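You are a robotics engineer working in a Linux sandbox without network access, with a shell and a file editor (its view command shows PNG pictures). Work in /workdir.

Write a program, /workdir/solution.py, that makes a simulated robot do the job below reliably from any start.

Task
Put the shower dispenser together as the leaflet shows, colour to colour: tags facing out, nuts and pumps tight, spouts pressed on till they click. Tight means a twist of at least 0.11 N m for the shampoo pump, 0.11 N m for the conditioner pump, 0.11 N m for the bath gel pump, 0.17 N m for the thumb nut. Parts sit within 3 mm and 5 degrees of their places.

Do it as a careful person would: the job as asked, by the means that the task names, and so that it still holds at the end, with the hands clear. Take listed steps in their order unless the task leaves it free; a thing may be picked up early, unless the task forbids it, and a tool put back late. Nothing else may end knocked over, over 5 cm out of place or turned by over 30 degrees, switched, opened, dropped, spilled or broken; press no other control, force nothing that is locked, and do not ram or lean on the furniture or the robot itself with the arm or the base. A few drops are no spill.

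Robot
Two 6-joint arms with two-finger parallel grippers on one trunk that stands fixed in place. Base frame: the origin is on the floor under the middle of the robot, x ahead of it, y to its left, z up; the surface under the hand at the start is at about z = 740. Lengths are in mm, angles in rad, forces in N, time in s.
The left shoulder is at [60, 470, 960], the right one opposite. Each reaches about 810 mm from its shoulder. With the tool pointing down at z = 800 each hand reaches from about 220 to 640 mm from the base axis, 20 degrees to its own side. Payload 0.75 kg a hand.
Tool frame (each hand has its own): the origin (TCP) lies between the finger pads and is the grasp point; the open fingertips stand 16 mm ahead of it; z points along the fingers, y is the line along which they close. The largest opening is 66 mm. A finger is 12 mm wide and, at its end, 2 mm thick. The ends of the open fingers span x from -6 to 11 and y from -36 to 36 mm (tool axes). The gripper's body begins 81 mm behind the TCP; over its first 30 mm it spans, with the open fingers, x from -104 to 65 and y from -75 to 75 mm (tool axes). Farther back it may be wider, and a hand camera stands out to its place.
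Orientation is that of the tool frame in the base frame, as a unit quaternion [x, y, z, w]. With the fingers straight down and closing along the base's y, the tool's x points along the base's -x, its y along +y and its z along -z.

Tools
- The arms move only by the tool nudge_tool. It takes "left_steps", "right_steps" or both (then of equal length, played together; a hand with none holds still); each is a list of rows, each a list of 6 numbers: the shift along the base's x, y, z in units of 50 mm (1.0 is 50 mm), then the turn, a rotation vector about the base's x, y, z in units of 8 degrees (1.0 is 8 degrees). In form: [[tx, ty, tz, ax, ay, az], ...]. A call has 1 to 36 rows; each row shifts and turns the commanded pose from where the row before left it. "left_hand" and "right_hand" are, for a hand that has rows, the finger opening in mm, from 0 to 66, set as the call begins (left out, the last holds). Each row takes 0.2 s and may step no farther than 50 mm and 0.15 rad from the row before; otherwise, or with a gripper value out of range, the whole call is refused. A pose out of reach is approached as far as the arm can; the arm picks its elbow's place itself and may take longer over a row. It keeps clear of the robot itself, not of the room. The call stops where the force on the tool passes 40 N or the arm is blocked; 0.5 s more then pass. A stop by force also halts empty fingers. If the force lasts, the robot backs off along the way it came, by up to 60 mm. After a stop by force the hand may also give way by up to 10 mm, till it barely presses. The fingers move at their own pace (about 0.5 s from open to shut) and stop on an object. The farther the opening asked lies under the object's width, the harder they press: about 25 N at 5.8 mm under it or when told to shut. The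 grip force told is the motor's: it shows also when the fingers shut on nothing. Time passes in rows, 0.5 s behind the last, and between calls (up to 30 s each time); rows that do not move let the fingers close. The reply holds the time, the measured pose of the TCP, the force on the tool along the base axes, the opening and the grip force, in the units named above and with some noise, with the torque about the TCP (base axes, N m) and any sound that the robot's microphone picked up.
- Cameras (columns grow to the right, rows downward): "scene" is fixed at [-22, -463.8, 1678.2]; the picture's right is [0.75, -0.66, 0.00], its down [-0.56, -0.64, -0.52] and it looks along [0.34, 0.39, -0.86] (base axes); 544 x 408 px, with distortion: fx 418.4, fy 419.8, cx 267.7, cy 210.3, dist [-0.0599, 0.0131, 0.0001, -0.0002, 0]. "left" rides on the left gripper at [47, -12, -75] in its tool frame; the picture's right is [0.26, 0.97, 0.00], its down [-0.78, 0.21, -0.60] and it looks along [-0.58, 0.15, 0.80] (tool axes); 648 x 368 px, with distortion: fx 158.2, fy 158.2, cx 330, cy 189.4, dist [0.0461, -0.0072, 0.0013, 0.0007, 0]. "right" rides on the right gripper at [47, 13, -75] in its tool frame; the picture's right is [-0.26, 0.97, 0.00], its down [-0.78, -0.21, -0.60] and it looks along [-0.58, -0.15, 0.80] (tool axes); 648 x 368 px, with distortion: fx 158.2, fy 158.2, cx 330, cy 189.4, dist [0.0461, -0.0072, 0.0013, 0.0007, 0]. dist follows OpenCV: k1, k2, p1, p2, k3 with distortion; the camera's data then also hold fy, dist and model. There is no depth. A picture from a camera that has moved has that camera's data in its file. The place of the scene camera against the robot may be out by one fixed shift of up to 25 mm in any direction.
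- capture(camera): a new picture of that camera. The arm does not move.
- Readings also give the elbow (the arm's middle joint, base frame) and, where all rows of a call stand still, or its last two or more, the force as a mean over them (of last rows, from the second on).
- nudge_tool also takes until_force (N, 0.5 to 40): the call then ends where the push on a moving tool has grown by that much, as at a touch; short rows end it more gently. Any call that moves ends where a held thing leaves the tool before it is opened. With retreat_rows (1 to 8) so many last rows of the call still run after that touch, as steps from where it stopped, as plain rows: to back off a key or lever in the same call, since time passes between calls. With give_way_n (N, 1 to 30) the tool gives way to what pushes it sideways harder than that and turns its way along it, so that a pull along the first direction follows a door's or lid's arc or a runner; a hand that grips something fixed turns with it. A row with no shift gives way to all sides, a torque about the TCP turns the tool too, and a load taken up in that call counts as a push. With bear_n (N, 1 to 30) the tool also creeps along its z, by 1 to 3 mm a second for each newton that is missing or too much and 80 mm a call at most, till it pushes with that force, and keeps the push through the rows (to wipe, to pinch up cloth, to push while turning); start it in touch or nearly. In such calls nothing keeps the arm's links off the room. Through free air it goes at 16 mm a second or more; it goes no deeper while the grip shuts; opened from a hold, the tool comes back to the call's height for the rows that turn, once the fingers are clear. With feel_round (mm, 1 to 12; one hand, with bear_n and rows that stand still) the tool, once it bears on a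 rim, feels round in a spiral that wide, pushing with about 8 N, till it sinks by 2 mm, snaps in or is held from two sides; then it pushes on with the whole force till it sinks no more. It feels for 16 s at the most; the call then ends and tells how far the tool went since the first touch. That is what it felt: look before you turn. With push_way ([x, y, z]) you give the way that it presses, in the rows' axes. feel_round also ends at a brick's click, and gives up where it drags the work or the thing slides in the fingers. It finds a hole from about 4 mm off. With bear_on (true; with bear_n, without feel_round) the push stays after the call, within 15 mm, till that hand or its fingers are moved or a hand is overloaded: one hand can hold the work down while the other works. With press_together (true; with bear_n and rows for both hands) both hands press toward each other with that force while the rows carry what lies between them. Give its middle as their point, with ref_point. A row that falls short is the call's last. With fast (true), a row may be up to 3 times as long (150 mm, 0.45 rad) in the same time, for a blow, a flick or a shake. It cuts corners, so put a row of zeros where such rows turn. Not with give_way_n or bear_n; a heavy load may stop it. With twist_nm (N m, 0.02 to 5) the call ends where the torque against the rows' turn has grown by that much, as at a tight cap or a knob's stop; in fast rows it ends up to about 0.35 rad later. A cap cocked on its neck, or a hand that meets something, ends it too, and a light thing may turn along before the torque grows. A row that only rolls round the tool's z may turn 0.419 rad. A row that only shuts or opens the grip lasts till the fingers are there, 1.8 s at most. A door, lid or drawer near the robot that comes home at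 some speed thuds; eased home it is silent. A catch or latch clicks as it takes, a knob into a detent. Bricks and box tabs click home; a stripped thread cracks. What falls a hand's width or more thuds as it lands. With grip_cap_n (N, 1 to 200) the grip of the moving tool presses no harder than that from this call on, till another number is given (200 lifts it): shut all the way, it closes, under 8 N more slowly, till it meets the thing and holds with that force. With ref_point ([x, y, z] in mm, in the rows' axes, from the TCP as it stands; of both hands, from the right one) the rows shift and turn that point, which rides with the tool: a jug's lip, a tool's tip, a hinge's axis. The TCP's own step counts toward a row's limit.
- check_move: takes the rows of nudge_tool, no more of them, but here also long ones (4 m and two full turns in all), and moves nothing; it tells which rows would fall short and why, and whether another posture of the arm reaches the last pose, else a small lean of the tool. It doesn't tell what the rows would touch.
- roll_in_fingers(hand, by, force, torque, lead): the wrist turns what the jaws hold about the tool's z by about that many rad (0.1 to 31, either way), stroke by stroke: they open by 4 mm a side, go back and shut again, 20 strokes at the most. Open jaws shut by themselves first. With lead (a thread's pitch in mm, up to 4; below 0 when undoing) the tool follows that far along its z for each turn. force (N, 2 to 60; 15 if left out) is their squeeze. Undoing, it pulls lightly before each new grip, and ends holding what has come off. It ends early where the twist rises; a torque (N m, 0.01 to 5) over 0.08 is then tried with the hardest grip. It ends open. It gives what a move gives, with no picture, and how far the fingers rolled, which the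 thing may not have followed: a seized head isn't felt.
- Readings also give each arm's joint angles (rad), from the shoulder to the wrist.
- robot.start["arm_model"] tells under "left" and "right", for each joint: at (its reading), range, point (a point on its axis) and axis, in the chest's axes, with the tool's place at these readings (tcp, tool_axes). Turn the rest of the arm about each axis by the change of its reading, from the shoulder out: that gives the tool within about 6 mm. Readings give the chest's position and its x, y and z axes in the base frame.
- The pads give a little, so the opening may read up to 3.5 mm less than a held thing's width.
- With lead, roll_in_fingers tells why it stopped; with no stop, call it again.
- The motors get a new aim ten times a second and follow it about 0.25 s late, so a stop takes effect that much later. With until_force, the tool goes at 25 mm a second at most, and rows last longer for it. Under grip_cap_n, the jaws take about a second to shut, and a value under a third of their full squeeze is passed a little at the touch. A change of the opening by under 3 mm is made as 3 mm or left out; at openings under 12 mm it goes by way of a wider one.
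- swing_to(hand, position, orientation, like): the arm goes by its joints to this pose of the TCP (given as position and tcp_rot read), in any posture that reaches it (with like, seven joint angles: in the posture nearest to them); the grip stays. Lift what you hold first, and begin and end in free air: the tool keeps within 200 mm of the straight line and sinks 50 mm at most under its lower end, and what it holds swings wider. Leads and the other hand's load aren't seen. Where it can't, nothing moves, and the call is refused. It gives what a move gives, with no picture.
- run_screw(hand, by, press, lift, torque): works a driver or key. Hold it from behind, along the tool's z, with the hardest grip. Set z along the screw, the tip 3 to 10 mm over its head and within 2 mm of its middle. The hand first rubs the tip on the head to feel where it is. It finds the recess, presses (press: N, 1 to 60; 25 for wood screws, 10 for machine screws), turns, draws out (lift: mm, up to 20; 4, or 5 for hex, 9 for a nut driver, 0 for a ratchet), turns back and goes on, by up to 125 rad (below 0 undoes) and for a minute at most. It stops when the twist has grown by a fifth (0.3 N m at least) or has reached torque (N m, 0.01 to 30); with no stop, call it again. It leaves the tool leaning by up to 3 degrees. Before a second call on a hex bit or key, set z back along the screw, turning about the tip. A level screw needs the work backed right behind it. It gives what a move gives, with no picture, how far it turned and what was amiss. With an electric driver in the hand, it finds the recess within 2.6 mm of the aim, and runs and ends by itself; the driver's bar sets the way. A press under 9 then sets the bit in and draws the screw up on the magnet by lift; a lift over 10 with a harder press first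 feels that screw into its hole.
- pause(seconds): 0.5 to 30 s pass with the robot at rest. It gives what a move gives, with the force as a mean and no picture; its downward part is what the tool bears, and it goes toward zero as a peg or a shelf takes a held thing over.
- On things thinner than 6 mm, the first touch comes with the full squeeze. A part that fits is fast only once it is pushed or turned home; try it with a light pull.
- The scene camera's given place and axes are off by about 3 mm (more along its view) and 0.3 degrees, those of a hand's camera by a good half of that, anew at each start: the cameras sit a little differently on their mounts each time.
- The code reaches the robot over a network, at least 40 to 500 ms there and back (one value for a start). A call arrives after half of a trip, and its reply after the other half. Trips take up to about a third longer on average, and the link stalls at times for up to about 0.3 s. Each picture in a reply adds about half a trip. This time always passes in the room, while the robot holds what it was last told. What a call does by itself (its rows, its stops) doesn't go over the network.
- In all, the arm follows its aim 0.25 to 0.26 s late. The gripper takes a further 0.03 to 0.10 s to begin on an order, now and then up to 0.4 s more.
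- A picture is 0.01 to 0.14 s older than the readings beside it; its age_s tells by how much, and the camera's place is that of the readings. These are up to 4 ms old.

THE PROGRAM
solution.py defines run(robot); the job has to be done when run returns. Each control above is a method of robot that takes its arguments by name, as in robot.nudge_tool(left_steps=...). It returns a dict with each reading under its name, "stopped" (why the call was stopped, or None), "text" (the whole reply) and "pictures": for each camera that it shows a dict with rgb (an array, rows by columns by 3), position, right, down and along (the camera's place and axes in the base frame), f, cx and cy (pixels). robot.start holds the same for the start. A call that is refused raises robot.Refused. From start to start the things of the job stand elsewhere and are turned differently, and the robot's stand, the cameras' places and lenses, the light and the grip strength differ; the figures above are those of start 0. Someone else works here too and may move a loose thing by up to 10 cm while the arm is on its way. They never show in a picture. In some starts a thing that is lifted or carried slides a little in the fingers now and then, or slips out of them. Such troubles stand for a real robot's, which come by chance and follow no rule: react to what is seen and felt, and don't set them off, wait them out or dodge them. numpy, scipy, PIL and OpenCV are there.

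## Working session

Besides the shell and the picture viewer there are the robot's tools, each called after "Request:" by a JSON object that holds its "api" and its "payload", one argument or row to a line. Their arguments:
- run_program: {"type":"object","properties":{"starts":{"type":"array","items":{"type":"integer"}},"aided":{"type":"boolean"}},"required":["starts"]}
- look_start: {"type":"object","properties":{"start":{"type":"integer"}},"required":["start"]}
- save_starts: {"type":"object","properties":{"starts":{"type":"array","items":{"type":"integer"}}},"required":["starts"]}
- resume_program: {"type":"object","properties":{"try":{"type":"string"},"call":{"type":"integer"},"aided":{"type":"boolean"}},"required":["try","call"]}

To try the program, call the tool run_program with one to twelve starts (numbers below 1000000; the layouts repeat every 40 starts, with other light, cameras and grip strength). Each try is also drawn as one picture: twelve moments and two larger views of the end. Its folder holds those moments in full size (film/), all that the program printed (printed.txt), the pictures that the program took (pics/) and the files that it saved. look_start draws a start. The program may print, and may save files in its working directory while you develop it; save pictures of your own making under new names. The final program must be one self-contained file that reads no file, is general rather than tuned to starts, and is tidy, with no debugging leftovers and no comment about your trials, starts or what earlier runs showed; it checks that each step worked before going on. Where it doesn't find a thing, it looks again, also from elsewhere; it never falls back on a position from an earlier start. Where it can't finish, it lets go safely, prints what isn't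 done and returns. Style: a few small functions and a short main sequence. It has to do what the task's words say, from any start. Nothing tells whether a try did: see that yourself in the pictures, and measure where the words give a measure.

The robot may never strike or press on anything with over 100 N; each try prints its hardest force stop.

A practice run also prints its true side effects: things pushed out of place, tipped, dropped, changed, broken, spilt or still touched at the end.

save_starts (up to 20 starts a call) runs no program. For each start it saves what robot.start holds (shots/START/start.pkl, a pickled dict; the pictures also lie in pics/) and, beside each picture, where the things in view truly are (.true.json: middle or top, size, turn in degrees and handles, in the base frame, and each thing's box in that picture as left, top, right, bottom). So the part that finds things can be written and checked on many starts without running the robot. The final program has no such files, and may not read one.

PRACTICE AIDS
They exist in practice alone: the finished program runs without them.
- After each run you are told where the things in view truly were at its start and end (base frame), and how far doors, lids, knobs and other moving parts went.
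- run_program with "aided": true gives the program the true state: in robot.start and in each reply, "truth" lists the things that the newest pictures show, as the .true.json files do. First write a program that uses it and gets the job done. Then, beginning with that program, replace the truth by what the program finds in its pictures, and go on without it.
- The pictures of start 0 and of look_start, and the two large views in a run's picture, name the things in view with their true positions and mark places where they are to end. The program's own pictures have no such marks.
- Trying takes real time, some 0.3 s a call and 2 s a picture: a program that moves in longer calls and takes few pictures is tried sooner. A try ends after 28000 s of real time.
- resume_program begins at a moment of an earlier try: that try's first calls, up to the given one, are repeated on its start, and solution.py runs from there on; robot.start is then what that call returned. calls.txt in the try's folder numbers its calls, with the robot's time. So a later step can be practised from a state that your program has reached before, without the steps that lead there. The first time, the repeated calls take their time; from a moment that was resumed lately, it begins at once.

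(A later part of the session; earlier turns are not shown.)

```bash
cd /workdir/src; cat b_models.py; cat a_kin.py | sed -n 1,100p
```

```text
from a_kin import *  # DEV

# ---------------------------------------------------------------- shapes of the parts


class Model:
    """A thing made of convex pieces, each given as (material, corner points)."""

    def __init__(self, pieces, step=2.0):
        self.pieces, self.corners = pieces, np.vstack([corners for _, corners in pieces])
        self.material = np.array([material for material, _ in pieces] + ["none"])
        planes, samples = [], []
        for k, (_, corners) in enumerate(pieces):
            hull = ConvexHull(corners)
            faces = hull.equations
            planes.append(np.unique(faces.round(4) + 0.0, axis=0))
            for (f, j), g in np.ndenumerate(hull.neighbors):
                if g > f and faces[f, :3] @ faces[g, :3] < 0.9995:
                    a, b = corners[np.delete(hull.simplices[f], j)]
                    n = max(1, round(norm(b - a) / step))
                    samples += [(k, *(a + (b - a) * (i + 0.5) / n), *unit(b - a), *faces[f], *faces[g]) for i in range(n)]
        self.first = np.cumsum([0] + [len(p) for p in planes[:-1]])
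        self.planes = np.vstack(planes)
        piece, self.points, self.tangent, self.face1, self.face2 = np.split(np.array(samples), [1, 4, 7, 11], 1)
        self.piece = piece[:, 0].astype(int)
        self.centre = (self.points.min(0) + self.points.max(0)) / 2
        self.radius = norm(self.points - self.centre, axis=1).max() + step

    def cast(self, eye, rays):
        """How far each ray goes before it meets the thing, and the piece that it meets (-1: none)."""
        slope = (rays @ self.planes[:, :3].T).astype(np.float32)
        slope[slope == 0] = 1e-9
        t = -(self.planes @ np.r_[eye, 1]).astype(np.float32) / slope
        enter = np.maximum.reduceat(np.where(slope < 0, t, 0), self.first, 1)
        leave = np.minimum.reduceat(np.where(slope > 0, t, np.inf), self.first, 1)
        enter[enter > leave] = np.inf
        depth = enter.min(1)
        return depth, np.where(np.isfinite(depth), enter.argmin(1), -1)

    def outline(self, eye, clear=0.012):
        """The samples where, seen from `eye`, a material ends; their outward directions; the material."""
        e = np.r_[eye, 1]
        i = np.flatnonzero((self.face1 @ e) * (self.face2 @ e) < 0)
        reach, rays = norm(self.points[i] - eye, axis=1), unit(self.points[i] - eye)
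        out = unit(np.cross(self.tangent[i], rays))
        out *= np.sign(np.sum(out * (self.face1[i, :3] + self.face2[i, :3]), 1))[:, None]
        (d0, inner), (d1, outer), (_, beyond) = (self.cast(eye, rays + out * s) for s in (-3e-4, 3e-4, clear))
        own, of = self.material[self.piece[i]], self.material
        ok = ((of[inner] == own) & ((inner == self.piece[i]) | (d0 > reach - 1)) & (of[outer] != own)
              & (of[beyond] == of[outer]) & (d1 > reach - 1.5) & (own != "unseen"))
        return i[ok], out[ok], own[ok]


def box(x0, x1, y0, y1, z0, z1):
    return np.array(list(product((x0, x1), (y0, y1), (z0, z1))), float)


def lathe(profile, x=0.0, y=0.0, sides=24):
    a = np.arange(sides) * 2 * np.pi / sides
    return np.vstack([np.c_[x + r * np.cos(a), y + r * np.sin(a), np.full(sides, z)] for r, z in profile])


def round_square(half, radius, z):
    return [((half - radius + radius * np.cos(a)) * sx, (half - radius + radius * np.sin(a)) * sy, z)
            for sx, sy, a in product((1, -1), (1, -1), np.linspace(0, np.pi / 2, 4))]


PITCH, POST, ROW, CLIP = 75.0, 128.0, 5.0, -46.3
BAY = {"green": -PITCH, "pink": 0.0, "yellow": PITCH}


def holder_shape():
    pieces = [("steel", box(-144.6, 144.6, -55, 54.6, 7.6, 7.9)), ("steel", box(-144.6, 144.6, 51.3, 54.6, 7.9, 84.8))]
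    for x, s in product(BAY.values(), (-1, 1)):
        pieces += [("black", box(x - 26.7, x + 26.7, ROW + s * 23.8, ROW + s * 26.7, 7.9, 27.7)),
                   ("black", box(x + s * 23.8, x + s * 26.7, ROW - 26.7, ROW + 26.7, 7.9, 27.7)),
                   ("black", box(x + s * 25.6, x + s * 28.9, CLIP - 5.9, CLIP + 5.9, 7.9, 22))]
        pieces += [("black", box(x + s * 20.1, x + s * 28.9, CLIP + t * 3, CLIP + t * 5.9, 7.9, 22)) for t in (-1, 1)]
    for x in (-POST, POST):
        pieces += [("bright", lathe([(6.6, 8), (6.6, 121.7)], x, ROW, 16)), ("unseen", lathe([(3, 121.7), (3, 138)], x, ROW, 8))]
    return pieces


def refill_shape(colour):
    body = round_square(21.6, 9.6, 0.5) + round_square(22.8, 9.6, 3) + round_square(22.8, 9.6, 104) + round_square(15.6, 12.6, 111.2)
    return [(colour, np.array(body)), (colour, lathe([(11.8, 111.2), (11.8, 137.2)]))]


def tag_shape(colour):
    return [(colour, np.r_[box(-25, 25, -2, 2, 1.8, 31.7), box(-23.2, 23.2, -2, 2, 0, 33.5)])]


def plate_shape():
    return ([("slate", box(-142, 142, -21.9, 21.9, 0, 6))]
            + [("bright", lathe([(13.9, 6), (13.9, 6.1)], x)) for x in BAY.values()]
            + [("black", lathe([(3.9, 6), (3.9, 6.1)], x, sides=12)) for x in (-POST, POST)])


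def nut_shape():
    return [("steel", lathe([(11.9, 10.2), (11.9, 11.5)])), ("black", lathe([(3.4, 11.6), (3.4, 11.7)], sides=12))]


def pump_shape(colour):
    """The origin is the middle of the collar's lower rim."""
    white = ([(6.7, 17.6), (6.7, 26)], [(3, 26), (3, 35.2)], [(5.2, 0), (5.2, -17.5), (2, -25.8)], [(2, -25.8), (2, -108)])
    return [(colour, lathe([(16.1, 0), (16.1, 16), (14.8, 17.6)]))] + [("white", lathe(p, sides=12)) for p in white]


def spout_shape(colour):
    root, bend, mouth = (apply(shift(0, -y, z) @ turn(0, tilt * DEG), lathe([(r, 0)], sides=8))
                         for r, y, z, tilt in ((3.3, 10, 15.8, 90), (2.8, 32.8, 15.8, 90), (2.5, 36.4, 12.2, 135)))
    return [(colour, lathe([(11.4, 0.3), (11.9, 19), (11.4, 20)])), (colour, np.r_[root, bend]), (colour, np.r_[bend, mouth])]


@lru_cache(None)
def fingers(opening):
    pieces = []
    for s in (-1, 1):
        wedge = np.r_[box(-2.2, 8.4, 0.3, 2.1, 15.2, 15.2), box(20.2, 20.2, 7.3, 29.2, -45, -45), box(-29.7, -29.7, 8.5, 26.9, -57.4, -57.4)]
        knuckle = lathe([(10, 7.3), (10, 26.9)], 16.4, -50, 12)[:, [0, 2, 1]]
        for corners in (wedge, knuckle, box(-18.9, 18.3, 7.3, 26.9, -81, -56)):
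            pieces.append(("black", (corners + [0, opening / 2, 0]) * [1, s, 1]))
    return Model(pieces, 1.0)


def spins(count):
    return [turn(2, 2 * np.pi * k / count) for k in range(count)]


PADS = shift(1.5, 0, 9)


def swung(in_hand, angle):
    return PADS @ turn(1, angle) @ inv(PADS) @ in_hand


def grips(point, width, yaws, leans, cost=0.0):
    """Ways to hold a part at a point: (cost, pose of the tool in the part's frame, width held)."""
    return [(cost, shift(*point) @ tool_down(yaw * DEG, lean * DEG) @ inv(PADS), width) for yaw, lean in product(yaws, range(-leans, leans + 1, 8))]


class Thing:
    """Something on the table.

    solids: upright blocks (x0, x1, y0, y1, z0, z1, r), grown sideways by r, that the hands keep off.
    grips, alike: how it can be held, and which turns leave it the same.
    askew: by how many degrees a hand may lean sideways while it lies low, since the shutting fingers will tilt it.
    rests: how it can lie on the table, the usual way first; rock: how far it may be tilted from that.
    place: where it belongs, in the holder's frame; thread, pitch: how far and how fast it screws down to there.
    ledges: the heights above its seat at which it can catch on its way in; feel: how far round to feel for the opening.
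    firm: a grip on less than this width will only do for moving it about the table.
    shy: what it costs to put it in with the camera below the hand, from where the holder is not seen.
    swing: by about what angle it may swing between the pads; proud: how far above its seat it counts as in.
    """

    solids, grips, alike, rests, rock, step = (), (), spins(1), spins(1), 0.01, 1.2
    askew, firm, shy, ledges, feel, swing, proud, thread, pitch = (), 0, 2.5, (), 3.0, 0.12, 7.0, 0.0, 0.0

    def __init__(self, name, place=None, *colour):
        self.name, self.place, self.model = name, place, Model(self.shape(*colour), self.step)
        self.pose, self.last_seen, self.seat, self.not_at = None, None, None, []
        self.turned, self.missed, self.done = 0.0, 0, False

    def lose(self):
        """Note that the thing is not where it was thought to be."""
        self.last_seen, self.pose, self.seat = self.pose, None, None
        self.not_at.append(self.last_seen)

    def whole_turn(self):
        return 2 * np.pi * self.thread / self.pitch

    def turned_like(self, pose, other):
        """Of the poses that look the same as this one, that which is nearest to the other."""
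        angle, step = yaw_of(inv(pose) @ other), 2 * np.pi / len(self.alike)
        return pose @ turn(2, angle if step < 1 else step * round(angle / step))

    def top(self, pose):
        return (self.model.corners @ pose[2, :3]).max() + pose[2, 3]

    def bottom(self, pose):
        return (self.model.corners @ pose[2, :3]).min(initial=0) + pose[2, 3]


class Holder(Thing):
    shape, step = staticmethod(holder_shape), 2.5
    solids = ([(-145, 145, -55, 55, 0, 8, 0), (-145, 145, 51, 55, 0, 86, 0)]
              + [(x, x, ROW, ROW, 0, z, r) for x in (-POST, POST) for z, r in ((122, 6.5), (138, 3))]
              + [(x + d - 4.5, x + d + 4.5, CLIP - 6, CLIP + 6, 0, 22, 0) for x in BAY.values() for d in (-24.5, 24.5)])
    grips = (sum((grips((x, ROW, 18), 4, (90, 270), 48) for x in (-100, -25, 25, 100)), [])
             + sum((grips((x, -20, 18), 4, (0, 180), 48) for x in BAY.values()), [])
             + sum((grips((x, ROW, z), 13, range(0, 360, 20), 56, z / 20) for x in (-POST, POST) for z in (35, 65)), [])
             + sum((grips((x, 53, 60), 4, (0, 180), 48, 4) for x in (-120, 0, 120)), []))


class Dispenser:
    """The room that the holder takes up once the parts are on it."""

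    solids = [*Holder.solids, (-142, 142, -19, 29, 0, 139, 0), (-POST + 36, POST - 36, -12, 22, 0, 178, 0)]


class Tag(Thing):
    shape = staticmethod(tag_shape)
    solids, ledges, feel, rock = [(-25, 25, -2.5, 2.5, 0, 34, 0)], [14.0], 2.2, 0.03
    rests = [shift(z=5), shift(), shift(z=2) @ turn(0, -90 * DEG)]
    grips = grips((0, 0, 26), 5, (0, 180), 64) + grips((0, 0, 27), 50, (90, 270), 96, 1)
    flips = [np.eye(4)] + [shift(z=16.75) @ turn(axis, np.pi) @ shift(z=-16.75) for axis in range(3)]

    def turned_like(self, pose, other):
        return min((pose @ flip for flip in self.flips), key=lambda pose: norm(gap(pose, other)[3:]))


class Refill(Thing):
    shape = staticmethod(refill_shape)
    solids, alike, ledges = [(-14, 14, -14, 14, 0, 110, 9), (0, 0, 0, 0, 0, 138, 12.5)], spins(4), [20.0]
    firm, askew, rests = 46, (-24, -12, 12, 24), [shift(), shift(z=22.8) @ turn(1, 90 * DEG)]
    grips = (grips((0, 0, 95), 46, range(0, 360, 90), 88) + grips((0, 0, 127), 24, range(0, 360, 15), 56, 4)
             + sum((grips((0, 0, z), 46, range(0, 360, 90), 144, 3 + abs(z - 60) / 20) for z in (35, 60, 85)), []))


class Plate(Thing):
    shape = staticmethod(plate_shape)
    solids, alike, ledges, rests = [(-142, 142, -22, 22, 0, 6, 0)], spins(2), [24.0], [shift(z=12), shift()]
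    grips = grips((0, 0, 3), 44, (0, 180), 48) + sum((grips((x, 0, 4.5), 50, (90, 270), 32, 4) for x in (-PITCH / 2, PITCH / 2)), [])


class Nut(Thing):
    shape = staticmethod(nut_shape)
    solids, alike, ledges = [(0, 0, 0, 0, 0, 12, 12.5)], spins(18), [5.0]
    thread, pitch, twists, hold = 6.0, 1.0, (0.13, 0.23), (12, 24)
    grips = grips((0, 0, 8.5), 24, range(0, 360, 20), 48)
    askew, proud = (-12, 12), 1.3


class Pump(Thing):
    shape = staticmethod(pump_shape)
    solids = [(0, 0, 0, 0, z0, z1, r) for z0, z1, r in ((0, 17, 16.5), (-22, 26, 7), (-110, 36, 3))]
    alike, ledges, rests, rock = spins(24), [116.0, 9.0], [shift(z=16) @ turn(1, 85 * DEG)], 0.08
    thread, pitch, twists, hold = 6.0, 3.0, (0.11, 0.17), (11, 33)
    firm, shy, feel, swing = 33, 25.0, 5.0, 0.2
    grips = (sum((grips((0, 0, 8.5), 33, {roll, -roll, 180 + roll, 180 - roll}, 136, roll / 14) for roll in (0, 10, 20, 28)), [])
             + sum((grips((0, 0, z), 4, (-30, -15, 0, 15, 30, 150, 165, 180, 195, 210), 136, 5 - z / 40) for z in (-35, -55, -75, -95)), []))


class Spout(Thing):
    shape = staticmethod(spout_shape)
    solids, ledges = [(0, 0, 0, 0, 0, 20, 12.5), (-3.5, 3.5, -38, 0, 10, 19, 0)], [9.0]
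    rests = [shift()] + [shift(z=11.7) @ turn(1, way * DEG) @ turn(2, way * DEG / 6) for way in (90, -90)]
    grips = grips((0, 0, 11), 24, (90, 270), 88) + grips((0, 0, 11), 24, (50, 70, 110, 130, 230, 250, 290, 310), 56, 0.7)
    askew, proud = (-22, -11, 11, 22), 3.5


class Fixture(Thing):
    """Something that is only in the way."""

    material, step, alike = "white", 4.0, spins(2)

    def shape(self):
        return [(self.material, lathe([(r, block[4]), (r, block[5])]) if r else box(*block)) for *block, r in self.solids]


class PumpStand(Fixture):
    solids = [(-85, 85, -35, 35, 0, 4, 0), (-85, 85, -20, 20, 116, 120, 0), (-85, -81, -20, 20, 4, 116, 0), (81, 85, -20, 20, 4, 116, 0)]
    grips = (sum((grips((x, 0, 117), 40, (0, 180), 48, abs(x) / 50) for x in (-60, 0, 60)), [])
             + sum((grips((x, y, 35), 4, (90, 270), 56, 3) for x in (-83, 83) for y in (-8, 8)), []))
    first_pose = None


class TagStand(Fixture):
    material, solids = "steel", [(-110, 110, -20, 20, 0, 5, 0), (-110, 110, -8, 8, 5, 14, 0)]


class PlateRest(Fixture):
    solids = [(x, x + 10, y0, y1, 0, z, 0) for x in (-45, 35) for y0, y1, z in ((-30, 30, 12), (-30, -24, 20), (24, 30, 20))]


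class Roll(Fixture):
    solids, alike = [(0, 0, 0, 0, 0, 230, 56)], spins(24)


class Leaflet(Fixture):
    material, alike = "steel", spins(1)
    solids = [(-211, 211, z * 0.49 - 2, 195, 0, z + 20, 0) for z in range(0, 261, 19)]

    def shape(self):
        return [(self.material, apply(turn(0, -26 * DEG), box(-210, 210, 0, 2, 0, 297)))]


HOLDER = Model(holder_shape(), 2.5)  # DEV
import numpy as np
import cv2
from collections import namedtuple
from contextlib import suppress
from functools import lru_cache
from heapq import heapify, heappop, heappush
from itertools import chain, islice, product
from operator import itemgetter
from numpy.linalg import inv, norm
from scipy.ndimage import gaussian_filter, map_coordinates
from scipy.spatial import ConvexHull, cKDTree
from scipy.spatial.transform import Rotation
from notes import note  # DEV

# ---------------------------------------------------------------- poses

TABLE = 740.0
DEG = np.pi / 180
UP = np.array([0.0, 0.0, 1.0])
UNITS = np.array([1, 1, 1, DEG, DEG, DEG])  # DEV


def unit(v):
    return v / (norm(v, axis=-1, keepdims=True) + 1e-12)


def shift(x=0.0, y=0.0, z=0.0):
    m = np.eye(4)
    m[:3, 3] = x, y, z
    return m


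def turn(axis, angle):
    """A turn about the x (0), y (1) or z (2) axis."""
    i, j = (axis + 1) % 3, (axis + 2) % 3
    m = np.eye(4)
    m[i, i] = m[j, j] = np.cos(angle)
    m[j, i] = np.sin(angle)
    m[i, j] = -m[j, i]
    return m


def pose_of(six):
    """The pose given by a shift and a rotation vector."""
    m = shift(*six[:3])
    m[:3, :3] = cv2.Rodrigues(np.array(six[3:], float))[0]
    return m


def six_of(pose):
    return np.r_[pose[:3, 3], Rotation.from_matrix(pose[:3, :3]).as_rotvec()]


def gap(a, b):
    """Shift and rotation vector, in base axes, that lead from pose a to pose b."""
    return np.r_[b[:3, 3] - a[:3, 3], Rotation.from_matrix(b[:3, :3] @ a[:3, :3].T).as_rotvec()]


def moved(pose, six):
    m = pose_of(six)
    m[:3, :3] = m[:3, :3] @ pose[:3, :3]
    m[:3, 3] += pose[:3, 3]
    return m


def line(start, goal, step):
    way = gap(start, goal)
    n = int(max(norm(way[:3]), norm(way[3:]) * 300) / step) + 1
    return [moved(start, way * k / n) for k in range(1, n + 1)]


def apply(pose, points):
    return np.asarray(points, float) @ pose[:3, :3].T + pose[:3, 3]


def on_table(x, y, yaw, z=0.0):
    return shift(x, y, TABLE + z) @ turn(2, yaw)


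def yaw_of(pose):
    return np.arctan2(pose[1, 0], pose[0, 0])


def tilt_of(pose):
    return np.arccos(np.clip(pose[2, 2], -1, 1))


def tool_down(yaw=0.0, lean=0.0, way=None):
    """Fingers down, the camera looking toward `yaw`, the fingers leaning out toward `way`."""
    way = yaw if way is None else way
    return turn(2, way) @ turn(1, -lean) @ turn(2, yaw - way) @ turn(1, np.pi)


# ---------------------------------------------------------------- arm kinematics

SHOULDER = {"left": np.array([60.0, 470.0, 960.0]), "right": np.array([60.0, -470.0, 960.0])}
UPPER, CRANK, FOREARM, HAND = np.hypot(59.55, 300), np.arctan2(59.55, 300), 300.0, 199.8
JOINT_LOW = np.array([-3.054, -1.815, CRANK + 0.17, -3.054, 0.17, -3.054])
JOINT_HIGH = np.array([3.054, 1.2217, 2.75, 3.054, 2.199, 3.054])
JOINT_AXIS = (2, 1, 1, 2, 1, 2)
```

```bash
cd /workdir/src; cat nt.sh; ls ../runs/046_start110 | head -40; ls ../runs/046_start110/film; grep -n TROUBLE ../runs/046_start*/notes.txt | cut -c1-160
```

```text
#!/bin/bash
# nt.sh RUN START from to [exclude]: notes between two calls
awk -v a=$3 -v b=$4 '{n=substr($1,2)+0; if(n>=a&&n<=b) print}' /workdir/runs/0$1_start$2/notes.txt | grep -v -E "\] (${5:-settle|found})" | sed -E 's/ t[0-9]+ / /; s/(\.[0-9])[0-9]( |\])/\1\2/g; s/ +/ /g; s/\[ /[/g; s/ \]/]/g; s/; the commanded.*//' | cut -c1-150
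calls.txt
ck_101.pkl
ck_129.pkl
ck_203.pkl
ck_231.pkl
ck_256.pkl
ck_281.pkl
ck_324.pkl
ck_426.pkl
ck_500.pkl
ck_572.pkl
ck_59.pkl
ck_643.pkl
ck_769.pkl
ck_77.pkl
ck_826.pkl
ck_878.pkl
film
film.png
log.pkl
notes.txt
pics
printed.txt
solution.py
tk_169.pkl
tk_701.pkl
tk_797.pkl
tk_860.pkl
00_0s.png
01_48s.png
02_88s.png
03_159s.png
04_257s.png
05_401s.png
06_556s.png
07_766s.png
08_945s.png
09_1168s.png
10_1370s.png
11_1609s.png
../runs/046_start110/notes.txt:145:[169 t281 p50] TROUBLE the bath gel tag does not sit right
../runs/046_start110/notes.txt:485:[701 t1258 p125] TROUBLE the bath gel pump does not sit right
../runs/046_start110/notes.txt:538:[797 t1425 p139] TROUBLE the left arm finds no clear way
../runs/046_start110/notes.txt:582:[860 t1538 p147] TROUBLE the conditioner spout does not click
../runs/046_start111/notes.txt:269:[392 t648 p77] TROUBLE the thumb nut is not between the fingers
../runs/046_start111/notes.txt:521:[868 t1592 p123] TROUBLE the right arm finds no clear way
../runs/046_start111/notes.txt:582:[949 t1760 p137] TROUBLE the left arm finds no clear way
../runs/046_start111/notes.txt:590:[966 t1785 p139] TROUBLE the left arm finds no clear way
../runs/046_start111/notes.txt:598:[980 t1803 p141] TROUBLE the left arm finds no clear way
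../runs/046_start111/notes.txt:606:[994 t1822 p143] TROUBLE the left arm finds no clear way
../runs/046_start111/notes.txt:614:[1008 t1841 p145] TROUBLE the left arm finds no clear way
../runs/046_start111/notes.txt:622:[1022 t1860 p147] TROUBLE the left arm finds no clear way
../runs/046_start111/notes.txt:630:[1037 t1882 p149] TROUBLE the left arm finds no clear way
../runs/046_start112/notes.txt:126:[154 t342 p39] TROUBLE the conditioner tag does not go in
../runs/046_start112/notes.txt:144:[174 t401 p40] TROUBLE the conditioner tag does not go in
../runs/046_start113/notes.txt:496:[733 t1585 p122] TROUBLE the bath gel spout does not go in
../runs/046_start113/notes.txt:513:[753 t1648 p123] TROUBLE the bath gel spout does not go in
../runs/046_start114/notes.txt:79:[98 t183 p30] TROUBLE the shampoo tag does not go in
../runs/046_start114/notes.txt:89:[115 t209 p31] TROUBLE the shampoo tag does not go in
../runs/046_start114/notes.txt:143:[188 t373 p41] TROUBLE the conditioner tag does not go in
../runs/046_start114/notes.txt:178:[232 t456 p48] TROUBLE the bath gel tag does not go in
../runs/046_start114/notes.txt:215:[274 t546 p54] TROUBLE the shampoo refill does not go in
../runs/046_start114/notes.txt:277:[364 t695 p69] TROUBLE no hand can move the lock plate
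../runs/046_start114/notes.txt:279:[370 t707 p71] TROUBLE no hand can move the lock plate
../runs/046_start114/notes.txt:281:[376 t716 p73] TROUBLE no hand can move the lock plate
../runs/046_start114/notes.txt:283:[382 t726 p75] TROUBLE no hand can move the lock plate
../runs/046_start114/notes.txt:285:[388 t736 p77] TROUBLE no hand can move the lock plate
../runs/046_start114/notes.txt:287:[394 t745 p79] TROUBLE no hand can move the lock plate
../runs/046_start114/notes.txt:289:[400 t755 p81] TROUBLE no hand can move the lock plate
../runs/046_start114/notes.txt:291:[406 t764 p83] TROUBLE no hand can move the lock plate
../runs/046_start117/notes.txt:421:[613 t1067 p108] TROUBLE the right arm finds no clear way
../runs/046_start118/notes.txt:484:[716 t1290 p123] TROUBLE the fingers did not shut as they should
../runs/046_start118/notes.txt:491:[730 t1318 p125] TROUBLE the fingers did not shut as they should
../runs/046_start142/notes.txt:288:[411 t685 p83] TROUBLE the left arm was stopped: stopped in row 2 (left hand): the held thing left the tool; the commanded po
../runs/046_start142/notes.txt:433:[643 t1120 p112] TROUBLE the right arm finds no clear way
../runs/046_start142/notes.txt:469:[703 t1258 p129] TROUBLE the conditioner spout does not stay where it is seen
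../runs/046_start142/notes.txt:484:[731 t1328 p142] TROUBLE the conditioner spout does not stay where it is seen
../runs/046_start142/notes.txt:500:[757 t1394 p154] TROUBLE the conditioner spout does not stay where it is seen
../runs/046_start142/notes.txt:503:[765 t1412 p157] TROUBLE no hand can move the conditioner spout
../runs/046_start147/notes.txt:491:[785 t1455 p119] TROUBLE the right arm finds no clear way
../runs/046_start147/notes.txt:499:[801 t1480 p121] TROUBLE the right arm finds no clear way
../runs/046_start147/notes.txt:507:[818 t1506 p123] TROUBLE the right arm finds no clear way
../runs/046_start147/notes.txt:515:[833 t1529 p125] TROUBLE the right arm finds no clear way
../runs/046_start149/notes.txt:18:[19 t51 p8] TROUBLE the left camera does not show the holder
../runs/046_start149/notes.txt:36:[39 t104 p17] TROUBLE the left camera does not show the holder
../runs/046_start149/notes.txt:54:[59 t156 p26] TROUBLE the left camera does not show the holder
```

View /workdir/runs/046_start110/film.png

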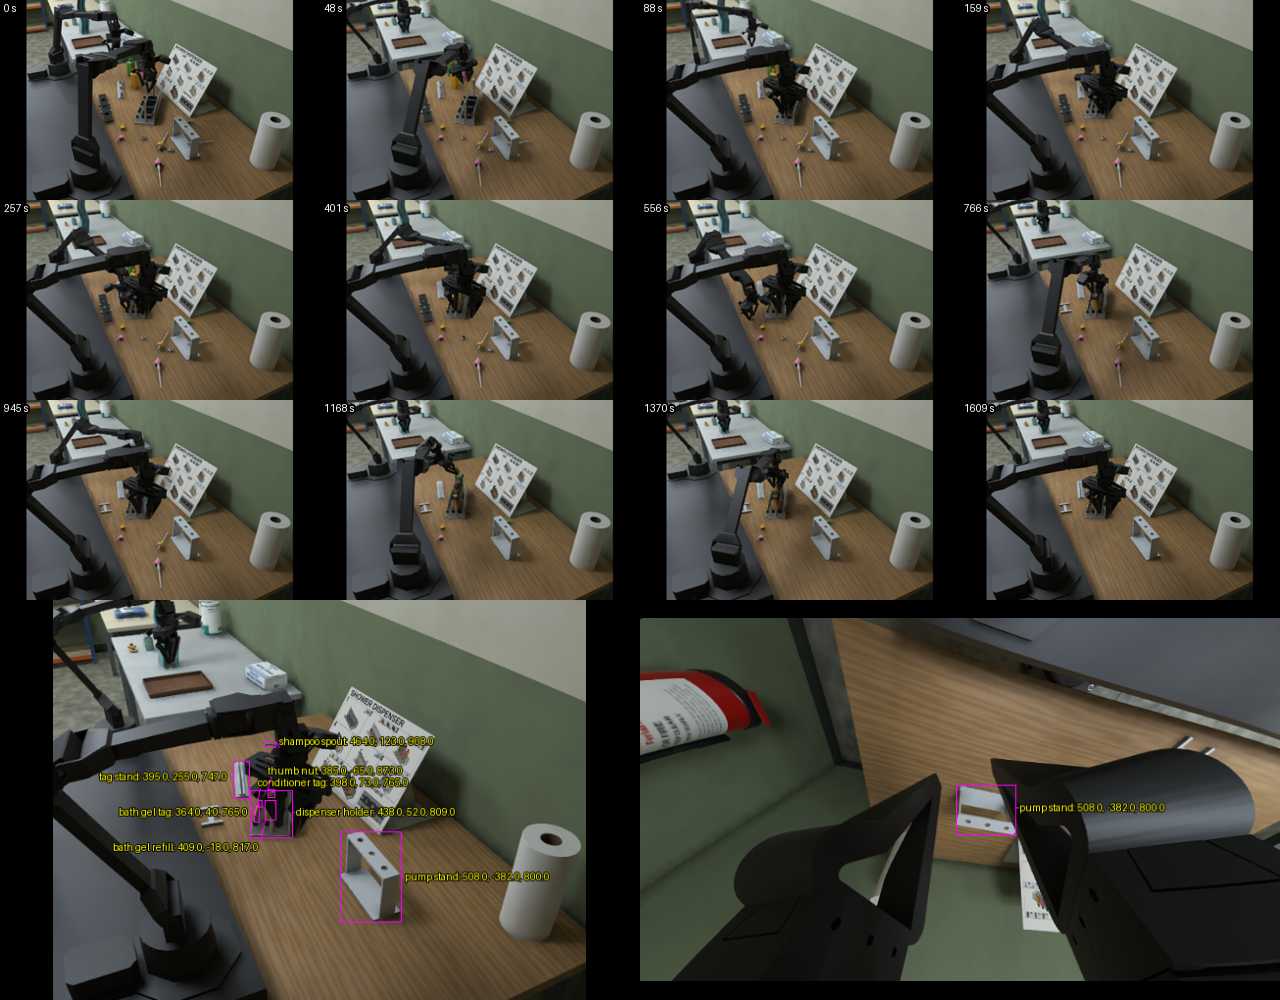

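```bash
cd /workdir/src; ./nt.sh 46 110 765 1000; echo; ./nt.sh 46 111 920 1100; cat why.py tk.py
```

```text
[767 p135] STOPPED stopped in row 4 (right hand): the torque grew by the amount asked
[767 p135] stroke 0.0 True 31.8 [0.3 -0.0 3.2 0.3 -0.5] [0.17, -0.06, 0.0] 
[768 p135] screwed 2.0 TRUE [-0.4 0.5 0.] yaw 25 tilt 0
[769 p135] ===== shampoo spout real 1431
[769 p135] chose shampoo spout right 6.2 24 [285.7 -9.2 746.5] 16.0 0
[771 p136] locate shampoo spout 0.9 98 [2.0 -1.9 -0.6 -0.0 -0.0 -1.5] TRUE [1. 2.9 -1.5] yaw 0 tilt 0
[778 p136] grasp 24 22.2 32.6 [0.6 -1. 1.2 0.3 0.1 0.2]
[780 p137] in hand shampoo spout [-0.2 0.0 0.6 -0.3 0.3 -1.2]
[783 p137] set down [-0.6 1.7 -1.9 0.2 -0.1 0.1]
[785 p137] chose shampoo spout left 1.2 24 [481.3 112.8 898.] 0.0 0
[788 p138] locate shampoo spout 0.7 84 [-1.8 0.6 0.7 -0.0 -0.0 -0.3] TRUE [2. 3.4 1.1] yaw -0 tilt 0
[795 p138] grasp 24 22.2 33.0 [0.1 -0.9 0.6 0.2 0.0 -0.2]
[797 p139] in hand shampoo spout [-1.5 -0.3 1.3 -0.0 -6.2 1.3]
[797 p139] TROUBLE the left arm finds no clear way
[798 p139] chose shampoo spout left 4.8 23.7 [269.2 -44.2 746.5] 6.2 0
[801 p139] set down [2.5 -0.3 -0.7 -0.0 -0.2 0.3]
[803 p139] chose shampoo spout left 1.1 24 [481.3 112.8 898.] 0.0 0
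[805 p140] locate shampoo spout 0.9 102 [-0.6 0.9 -0.3 -0.0 -0.0 -0.0] TRUE [1.5 3. 1.1] yaw 0 tilt 0
[811 p140] grasp 24 22.8 33.5 [-0.9 -0.0 -1.0 0. -0. -0.1]
[813 p141] in hand shampoo spout [-0.0 -0.0 0.6 -0.0 -1.8 0.6]
[815 p142] in hand shampoo spout [-0.1 -0. 0.0 0. 0.2 -0.0]
[815 p142] learn 0.7 824 before [1.3 0.3 -0.6 -0.0 -0.2 -0.1] holder [443.0 48.5 -116.5] chi 2
[815 p142] hover TRUE [1.8 0.4 1.3] yaw 1 tilt 3
[820 p142] sink [0.0 0.1 0.5 -0.1 -0.2 0.0]
[821 p143] in hand shampoo spout [-0.0 0. 0.1 -0. 0.3 0.1]
[821 p143] passed 0.0 TRUE [1.5 -0. 1.3] yaw 1 tilt 2
[821 p143] yaw 0.0 TRUE [1.5 -0. 1.3] yaw 1 tilt 2
[822 p143] press 9 [-1.1 -0.3 1.5 -0.0 0.0 0.1] [8.0, -8.0, 7.3] 
[823 p143] press 13 [1.4 -1.4 0.5 -0.2 -0.2 0.1] [-5.1, 3.8, 14.8] snap
[826 p143] placed TRUE [-0.1 -1.1 0.] yaw 1 tilt 0
[826 p143] ===== conditioner spout real 1511
[826 p143] chose conditioner spout right 10.6 24 [447.5 46.2 898.] 32.0 0
[829 p144] locate conditioner spout 0.8 100 [-0.3 -3.6 0.4 -0.0 -0.0 3.6] TRUE [0.1 2.9 -1.2] yaw -3 tilt 0
[836 p144] grasp 24 23.4 32.8 [-6.9 -1.1 -0.1 -0.0 -1.8 -1.2]
[838 p145] in hand conditioner spout [-3.5 -0.4 0.6 0.2 3.5 0.4]
[840 p146] in hand conditioner spout [0.1 -0.0 0.6 0.2 0.5 0.2]
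[840 p146] learn 0.6 224 before [0.7 0.1 0.5 -0.6 0.4 -0.0] holder [443.3 49.6 -116.4] chi 9
[840 p146] hover TRUE [-0.3 1.6 -1.7] yaw -8 tilt 7
[847 p146] sink [0.8 1.1 10.2 0.4 -0.7 -0.4]
[848 p146] raked 0.7 [1.8 3.4 10.1 0.3 -0.7 -0.2]
[849 p146] sink [0.1 0.7 9.9 0.6 -0.7 -0.0]
[850 p146] raked 1 [3.6 2.7 9.9 0.1 -0.3 -0.5]
[851 p146] sink [-0.6 2.1 9.6 1.0 -0.4 -0.5]
[852 p146] raked 1.3 [1.1 2.7 1.9 -0.2 0.1 -0.8]
[853 p146] sink [-0.1 -0.2 1.9 0.4 -0.4 -0.3]
[854 p147] in hand conditioner spout [0.3 -0.0 0.3 0.4 -1.8 0.6]
[854 p147] passed 2.5 TRUE [-0.8 0.7 -0.6] yaw -8 tilt 7
[854 p147] yaw 1.1 TRUE [-0.8 0.7 -0.6] yaw -8 tilt 7
[855 p147] press 9 [-0.4 -0.4 0.4 -0.0 -0.5 -0.6] [-2.1, 1.9, 16.9] 
[856 p147] press 13 [-0.4 -0.3 0.4 0.0 -0.5 -0.6] [-5.1, -5.7, 16.6] 
[857 p147] press 17 [-1.7 -1.4 0.0 -0.2 0.0 -0.9] [0.0, 4.8, 22.6] 
[858 p147] press 22 [-1.7 -1.2 0.1 -0.2 -0. -0.9] [-5.9, -8.9, 21.9] 
[859 p147] press 28 [-2.2 -2.7 -0.5 -0.4 0.1 -1.0] [0.9, 2.8, 30.8] 
[860 p147] TROUBLE the conditioner spout does not click
[861 p147] chose conditioner spout right 2.7 24.6 [447.8 47.4 898.] 34.2 0
[863 p148] in hand conditioner spout [-0.9 -0.1 1.1 0.4 -0.1 0.7]
[863 p148] learn 0.6 277 before [-0.4 -0.7 -0.6 -0.5 0.3 0.1] holder [443.3 49.9 -116.5] chi 4
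[863 p148] hover TRUE [1. -1.2 0.8] yaw -6 tilt 4
[872 p148] sink [1.5 1.6 -0.5 0.4 -0.4 -0.1]
[873 p149] in hand conditioner spout [0.8 -0.1 -0.3 -0.0 0.0 -0.1]
[873 p149] passed 0.7 TRUE [-0. -0.4 0.3] yaw -5 tilt 5
[873 p149] yaw 0.0 TRUE [-0. -0.4 0.3] yaw -5 tilt 5
[874 p149] press 9 [0.4 -0.1 1.1 0.2 -0.4 -0.6] [-1.7, 1.2, 12.5] 
[875 p149] press 13 [-0.6 0.2 0.2 0.2 -0.1 -0.5] [-2.0, -0.9, 14.6] snap
[878 p149] placed TRUE [-0.8 0.8 0.] yaw -6 tilt 0
[878 p149] ===== bath gel spout real 1612
[878 p149] chose bath gel spout right 2.5 24 [414.2 -19.3 898.] 8.0 0
[880 p150] locate bath gel spout 0.7 74 [0.4 -4.2 0.3 0.0 0.0 -2.4] TRUE [-0.3 0.7 -1.3] yaw 1 tilt 0
[886 p150] grasp 24 22.8 33.3 [1.1 -0.7 -0.1 -0.0 0.2 -0.1]
[888 p151] in hand bath gel spout [0.1 0.0 1.9 0.4 -3.2 -2.4]
[890 p152] in hand bath gel spout [-0.3 0.1 -0.1 -0.1 1.5 0.8]
[890 p152] learn 0.6 531 before [-0.6 -1.8 -0.9 -0.2 0.1 0.1] holder [443.6 49.7 -116.5] chi 4
[890 p152] hover TRUE [0.3 1.4 0.8] yaw -0 tilt 4
[896 p152] sink [0.8 -0.1 8.9 0.1 -0.3 -0.1]
[897 p152] raked 0.7 [2.1 0.2 4.8 -0.7 0.4 -0.5]
[899 p152] sink [0.6 0.2 0.6 -0.0 -0.1 -0.3]
[900 p153] in hand bath gel spout [0.2 -0.1 -0.6 0.1 2.7 -1.0]
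[900 p153] passed 2.9 TRUE [0.7 0.8 1.3] yaw -2 tilt 2
[900 p153] yaw -0.7 TRUE [0.7 0.8 1.3] yaw -2 tilt 2
[901 p153] press 9 [-1.3 -0.0 1.2 -0.1 0.0 -0.3] [-5.2, -3.9, 12.7] 
[902 p153] press 13 [-2.7 0.2 0.5 -0.2 0.2 -0.1] [-1.9, 0.1, 14.7] 
[903 p153] press 17 [-2.9 0.2 -1.5 -0.3 0.3 0.0] [-3.1, 0.5, 16.7] snap
[906 p153] placed TRUE [0.6 0.5 0.] yaw 0 tilt 0

[922 p130] sink [-1.0 2.0 8.2 1.4 -0.1 1.2]
[923 p130] raked 0.7 [1.5 0.0 -0.2 0.2 0.0 1.1]
[924 p130] sink [-1.1 0.8 -0.1 0.9 -0.1 1.5]
[925 p131] in hand shampoo spout [-0.0 0.0 -0.0 -0.1 -0.6 0.1]
[925 p131] passed 0.4 TRUE [-0.5 -0.5 1.] yaw 1 tilt 3
[925 p131] yaw -1.2 TRUE [-0.5 -0.5 1.] yaw 1 tilt 3
[927 p132] in hand shampoo spout [0.0 0.0 0.1 -0.0 -0. 0.0]
[927 p132] yaw -1.2 TRUE [-0.6 -0.6 0.8] yaw 1 tilt 3
[929 p133] in hand shampoo spout [0.0 0.0 -0.0 -0.0 -0.2 0.0]
[929 p133] yaw -0.9 TRUE [-0.2 -0.7 0.9] yaw 1 tilt 4
[930 p133] press 9 [0.2 1.0 0.2 1.3 0.5 0.9] [-3.0, -8.7, 13.0] 
[931 p133] press 13 [-0.7 -1.0 0.7 0.6 0.3 1.2] [0.9, -0.4, 7.9] 
[932 p133] press 17 [-2.9 -1.7 0.7 0.3 0.3 1.4] [6.8, 7.5, 12.2] 
[933 p133] press 22 [-0.4 -0.3 -0.2 0.1 0.5 1.3] [-2.9, -7.6, 19.9] snap
[936 p133] placed TRUE [0.7 1. 0.] yaw 5 tilt 0
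[936 p133] ===== bath gel spout real 1764
[936 p133] chose bath gel spout left 4.0 24 [539.0 130.8 898.] 8.0 0
[939 p134] locate bath gel spout 0.1 11 [17.7 19.4 -0.1 -0.0 -0. 90.5] TRUE [27. 11.5 1.] yaw -82 tilt 0
[939 p134] chose bath gel spout left 3.5 24 [539.0 130.8 898.] 8.0 0
[941 p135] locate bath gel spout 0.1 11 [10.9 20.4 -0.1 -0.0 -0.0 76.4] TRUE [25.3 -0.4 0.9] yaw -70 tilt 0
[941 p135] chose bath gel spout left 3.1 24 [539.0 130.8 898.] 8.0 0
[943 p136] locate bath gel spout 0.7 74 [0.0 1.1 -0.5 -0. -0.0 1.8] TRUE [3.3 -0.6 1.4] yaw 1 tilt 0
[947 p136] grasp 24 23.0 30.9 [-1.4 -0.3 0.3 -0.0 -0.4 0.0]
[949 p137] in hand bath gel spout [-1.5 -0.2 2.0 0.2 -9.1 4.2]
[949 p137] TROUBLE the left arm finds no clear way
[950 p137] chose bath gel spout left 7.2 24.5 [390.7 219.2 746.5] 1.1 0
[953 p137] set down [1.3 -0.1 1.2 0.1 -0.3 0.0]
[955 p137] chose bath gel spout left 3.4 24 [539.0 130.8 898.] 8.0 0
[957 p138] locate bath gel spout 0.8 91 [-4.4 1.0 -0.8 -0.0 -0.0 3.5] TRUE [0.2 -0.2 -0.4] yaw -1 tilt 0
[964 p138] grasp 24 22.7 31.0 [-0.8 0.3 -0.1 -0.2 -0.3 0.2]
[966 p139] in hand bath gel spout [-1.8 0.4 0.9 -0.0 -2.9 -0.0]
[966 p139] TROUBLE the left arm finds no clear way
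[967 p139] chose bath gel spout left 7.3 24.2 [390.7 219.2 746.5] 5.0 0
[970 p139] set down [1.5 1.5 -0.0 0.2 -0.1 0.2]
[972 p139] chose bath gel spout left 3.5 24 [539.0 130.8 898.] 8.0 0
[974 p140] locate bath gel spout 0.8 79 [-2.0 0.0 -0.0 -0.0 -0.0 -0.1] TRUE [0.6 0.7 0.1] yaw -1 tilt 0
[978 p140] grasp 24 22.7 30.9 [-1. 0.8 -0.7 -0.0 -0.1 -0.0]
[980 p141] in hand bath gel spout [-1. 0.1 0.4 0.3 -4.3 3.2]
[980 p141] TROUBLE the left arm finds no clear way
[981 p141] chose bath gel spout left 7.3 24.2 [390.7 219.2 746.5] 3.6 0
[984 p141] set down [0.4 -0.9 0.0 -0.3 -0.2 -0.1]
[986 p141] chose bath gel spout left 3.5 24 [539.0 130.8 898.] 8.0 0
[988 p142] locate bath gel spout 0.9 87 [-2.0 0.4 -0.4 -0.0 -0.0 1.6] TRUE [0.4 0.7 0.2] yaw -1 tilt 0
[992 p142] grasp 24 22.4 30.9 [-0.6 -0.2 0.7 -0.2 -0.2 0.2]
[994 p143] in hand bath gel spout [-0.9 -0.0 -0.1 0.4 -2.7 3.5]
[994 p143] TROUBLE the left arm finds no clear way
[995 p143] chose bath gel spout left 7.4 23.9 [390.7 219.2 746.5] 5.2 0
[998 p143] set down [1.8 -1.6 0.2 -0.0 -0.4 -0.0]
[1000 p143] chose bath gel spout left 3.5 24 [539.0 130.8 898.] 8.0 0
[1002 p144] locate bath gel spout 0.8 89 [-1.8 0.2 -0.2 -0.0 -0.0 3.5] TRUE [0.3 0.2 -0.1] yaw -1 tilt 0
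[1006 p144] grasp 24 22.7 31.1 [-0.9 -0.0 -0.0 -0.1 -0.2 0.0]
[1008 p145] in hand bath gel spout [-1.4 -0.0 -0.4 0.4 -4.6 4.1]
[1008 p145] TROUBLE the left arm finds no clear way
[1009 p145] chose bath gel spout left 7.3 24.2 [390.7 219.2 746.5] 3.3 0
[1012 p145] set down [1.8 2.0 0.9 -0.1 -0.2 0.0]
[1014 p145] chose bath gel spout left 3.4 24 [539.0 130.8 898.] 8.0 0
[1016 p146] locate bath gel spout 0.8 88 [-2.5 0.6 -0.7 -0.0 -0.0 3.5] TRUE [0. 0.1 -0.2] yaw -1 tilt 0
[1020 p146] grasp 24 22.7 31.5 [-0.9 0.2 -0.7 0.1 -0.3 -0.0]
[1022 p147] in hand bath gel spout [-1.6 -0.1 0.5 0.3 -5.9 3.6]
[1022 p147] TROUBLE the left arm finds no clear way
[1023 p147] chose bath gel spout left 7.2 24.2 [390.7 219.2 746.5] 2.0 0
[1026 p147] set down [-0.0 -0. 0.5 0.1 -0.1 -0.0]
[1028 p147] chose bath gel spout left 3.5 24 [539.0 130.8 898.] 8.0 0
[1030 p148] locate bath gel spout 0.8 87 [-3.0 1.8 -0.6 -0.0 -0.0 3.5] TRUE [0.4 -0.1 0.1] yaw -0 tilt 0
[1035 p148] grasp 24 22.4 31.5 [-0.5 -0.0 0.5 -0.1 -0.2 -0.1]
[1037 p149] in hand bath gel spout [-1.6 0.3 0.5 -0. -4.9 -0.0]
[1037 p149] TROUBLE the left arm finds no clear way
[1038 p149] chose bath gel spout left 7.3 23.9 [390.7 219.2 746.5] 3.1 0
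[1041 p149] set down [-0.2 0.0 -0.4 -0.0 -0.0 -0.1]
[1043 p149] chose bath gel spout left 3.5 24 [539.0 130.8 898.] 8.0 0
[1045 p150] locate bath gel spout 0.8 82 [-1.9 0. -0.0 -0.0 -0.0 -0.5] TRUE [0.3 0.4 0.4] yaw -0 tilt 0
[1051 p150] grasp 24 22.4 31.3 [-1.6 1.2 0.1 -0.0 -0.1 0.0]
[1053 p151] in hand bath gel spout [-1.2 -0.0 -0.0 0.5 -0.7 3.8]
[1055 p152] in hand bath gel spout [-0.0 0. 0.4 -0.0 -1.7 -0.2]
[1055 p152] learn 0.7 298 before [-0.7 0.2 -0.0 0.0 -0.2 -0.1] holder [468.5 106.4 15.0] chi 2
[1055 p152] hover TRUE [0.2 -0. -0.1] yaw 3 tilt 1
[1062 p152] sink [-0.0 1.6 9.4 -0.2 -0.5 -0.3]
[1063 p152] raked 0.7 [2.3 -2.1 1.2 0.0 0.3 -0.3]
[1064 p152] sink [-0.6 0.7 1.4 -0.4 -0.3 -0.3]
[1065 p153] in hand bath gel spout [0.6 0.0 0.1 -0.0 0.3 -0.6]
[1065 p153] passed 0.3 TRUE [1. -0.6 -0.3] yaw 3 tilt 2
[1065 p153] yaw -0.2 TRUE [1. -0.6 -0.3] yaw 3 tilt 2
[1066 p153] press 9 [0.1 2.0 1.4 -0.1 -0.1 -0.2] [5.9, -3.3, 7.5] 
[1067 p153] press 13 [0.6 2.3 -0.1 0.1 0.0 -0.2] [-8.3, 7.5, 15.9] snap
[1070 p153] placed TRUE [0.6 0.2 0.] yaw 2 tilt 0
[1070 p153] drag pump stand right [-6.9 -0. 122.9] [56.2 36.8 0.8 -0.0 0.4 -0.5]
[1079 p153] grasp 40 39.7 31.2 [6.9 3.7 -5.2 -0.1 1.4 -2.0]
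[1080 p153] pull [-0.2 0.0 0.] [-1.9 0.2 -4.7 -1.0 0.8 -0.6]
[1081 p153] pull [-0.2 -0.0 0.] [-0.1 -0.7 -4.9 -0.9 0.4 -0.8]
[1082 p153] pull [-0.2 -0.1 0.] [0.2 -1.1 -4.9 -1.0 0.2 -0.9]
[1083 p153] pull [-0.2 -0.2 0.] [-0.3 -0.4 -4.5 -0.8 0.4 -1.1]
[1084 p153] pull [-0.2 -0.2 0.] [0.5 0.0 -4.8 -0.6 0.1 -0.7]
[1085 p153] pull [-0.3 -0.2 0.] [-1.2 0.0 -4.8 -0.5 0.1 -1.]
from ck import *
import time
def why(b,p):
    room=b.room(p);G=b.calibration.holder()@p.place@shift(z=p.thread);t=time.time()
    tk=list(takes(room,all_holds(b.arms,p),p,p.pose));print(p.name,six_of(p.pose)/UNITS,'takes',len(tk),[(h.arm.side[0],h.width,round(h.cost,1)) for h in tk[:3]],'puts',[(h.arm.side[0],round(h.cost,1)) for h in islice(puts(room,all_holds(b.arms,p),p,G,p.ledges),3)],round(time.time()-t,1))
    for c in transfers(room,b.arms,tk,p,G):
        a=c.arm;load=load_points(p,inv(c.grip));t=time.time()
        print('  ',a.side,c.width,round(c.cost,1),c.pose[:3,3].round(),'way',c.then.way.round(),'free',[round(room.clearance(a,q,c.width,load),1) for q in(above(c.then),above(c))],bool(route(room,a,above(c.then),above(c),c.width,p,inv(c.grip))),bool(route(b.room(),a,a.q,above(c.then),c.width+WIDE)),round(time.time()-t,1))
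if __name__=='__main__':
    for s,n in((61,'conditioner pump'),(79,'shampoo pump'),(75,'shampoo tag')):
        b=ck(40,s);why(b,named(b,n))
    b=ck(40,61);a=b.arms[1];room=b.room();t=time.time()
    for _ in range(200): room.clearance(a,a.q,30)
    print((time.time()-t)/200)
# tk.py RUN START CALL name: why a part cannot be moved
from why import *
from top import top,mont
run,s,n,name=sys.argv[1:5];b=pickle.load(open(glob.glob(f'/workdir/runs/0{run}_start{s}/?k_{n}.pkl')[0],'rb'))[0]
for p in b.loose_parts():
    if name in p.name: why(b,p);print('blockers',[t.name for t in blockers(b,p)],'alone',take_cost(b.arms,[],p))
mont([top(b.known(),.7)],1,'/workdir/view/a.png',1,True,[s])
```

```bash
cd /workdir/runs/046_start110; cat printed.txt | tail; tail -5 calls.txt | cut -c1-250; tail -3 notes.txt | cut -c1-200; cat /tmp/r1; ps aux | grep replay | head -3; cat ../../src/ck.py
```

```text
903 1600.5 s nudge_tool
904 1601.5 s nudge_tool
905 1602.5 s nudge_tool
906 1603.9 s nudge_tool
907 1609.4 s nudge_tool
[902 t1599 p153] press 13 [-2.72  0.24  0.55 -0.27  0.28 -0.15] [-1.9, 0.1, 14.7] 
[903 t1600 p153] press 17 [-2.91  0.24 -1.57 -0.38  0.38  0.01] [-3.1, 0.5, 16.7] snap
[906 t1604 p153] placed TRUE [0.6 0.5 0. ] yaw 0 tilt 0
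agent    12554  0.0  0.0   4320  2628 ?        S    21:35   0:00 grep replay
# helpers for checkpoints
from g_job import *
import pickle,glob,sys,notes
def cks(run,s): return sorted(glob.glob(f'/workdir/runs/{int(run):03d}_start{s}/ck_*.pkl'),key=lambda f:int(f.split('_')[-1][:-4]))
def ck(run,s,k=-1): return pickle.load(open(cks(run,s)[k],'rb'))[0]
def named(b,n): return [t for t in b.things if t.name==n][0]
if __name__=='__main__':
    from top import top,mont
    B=[ck(*a.split('_')) for a in sys.argv[1:]]
    mont([top(b.known(),.5) for b in B],2,'/workdir/view/a.png',1,True,sys.argv[1:])
```

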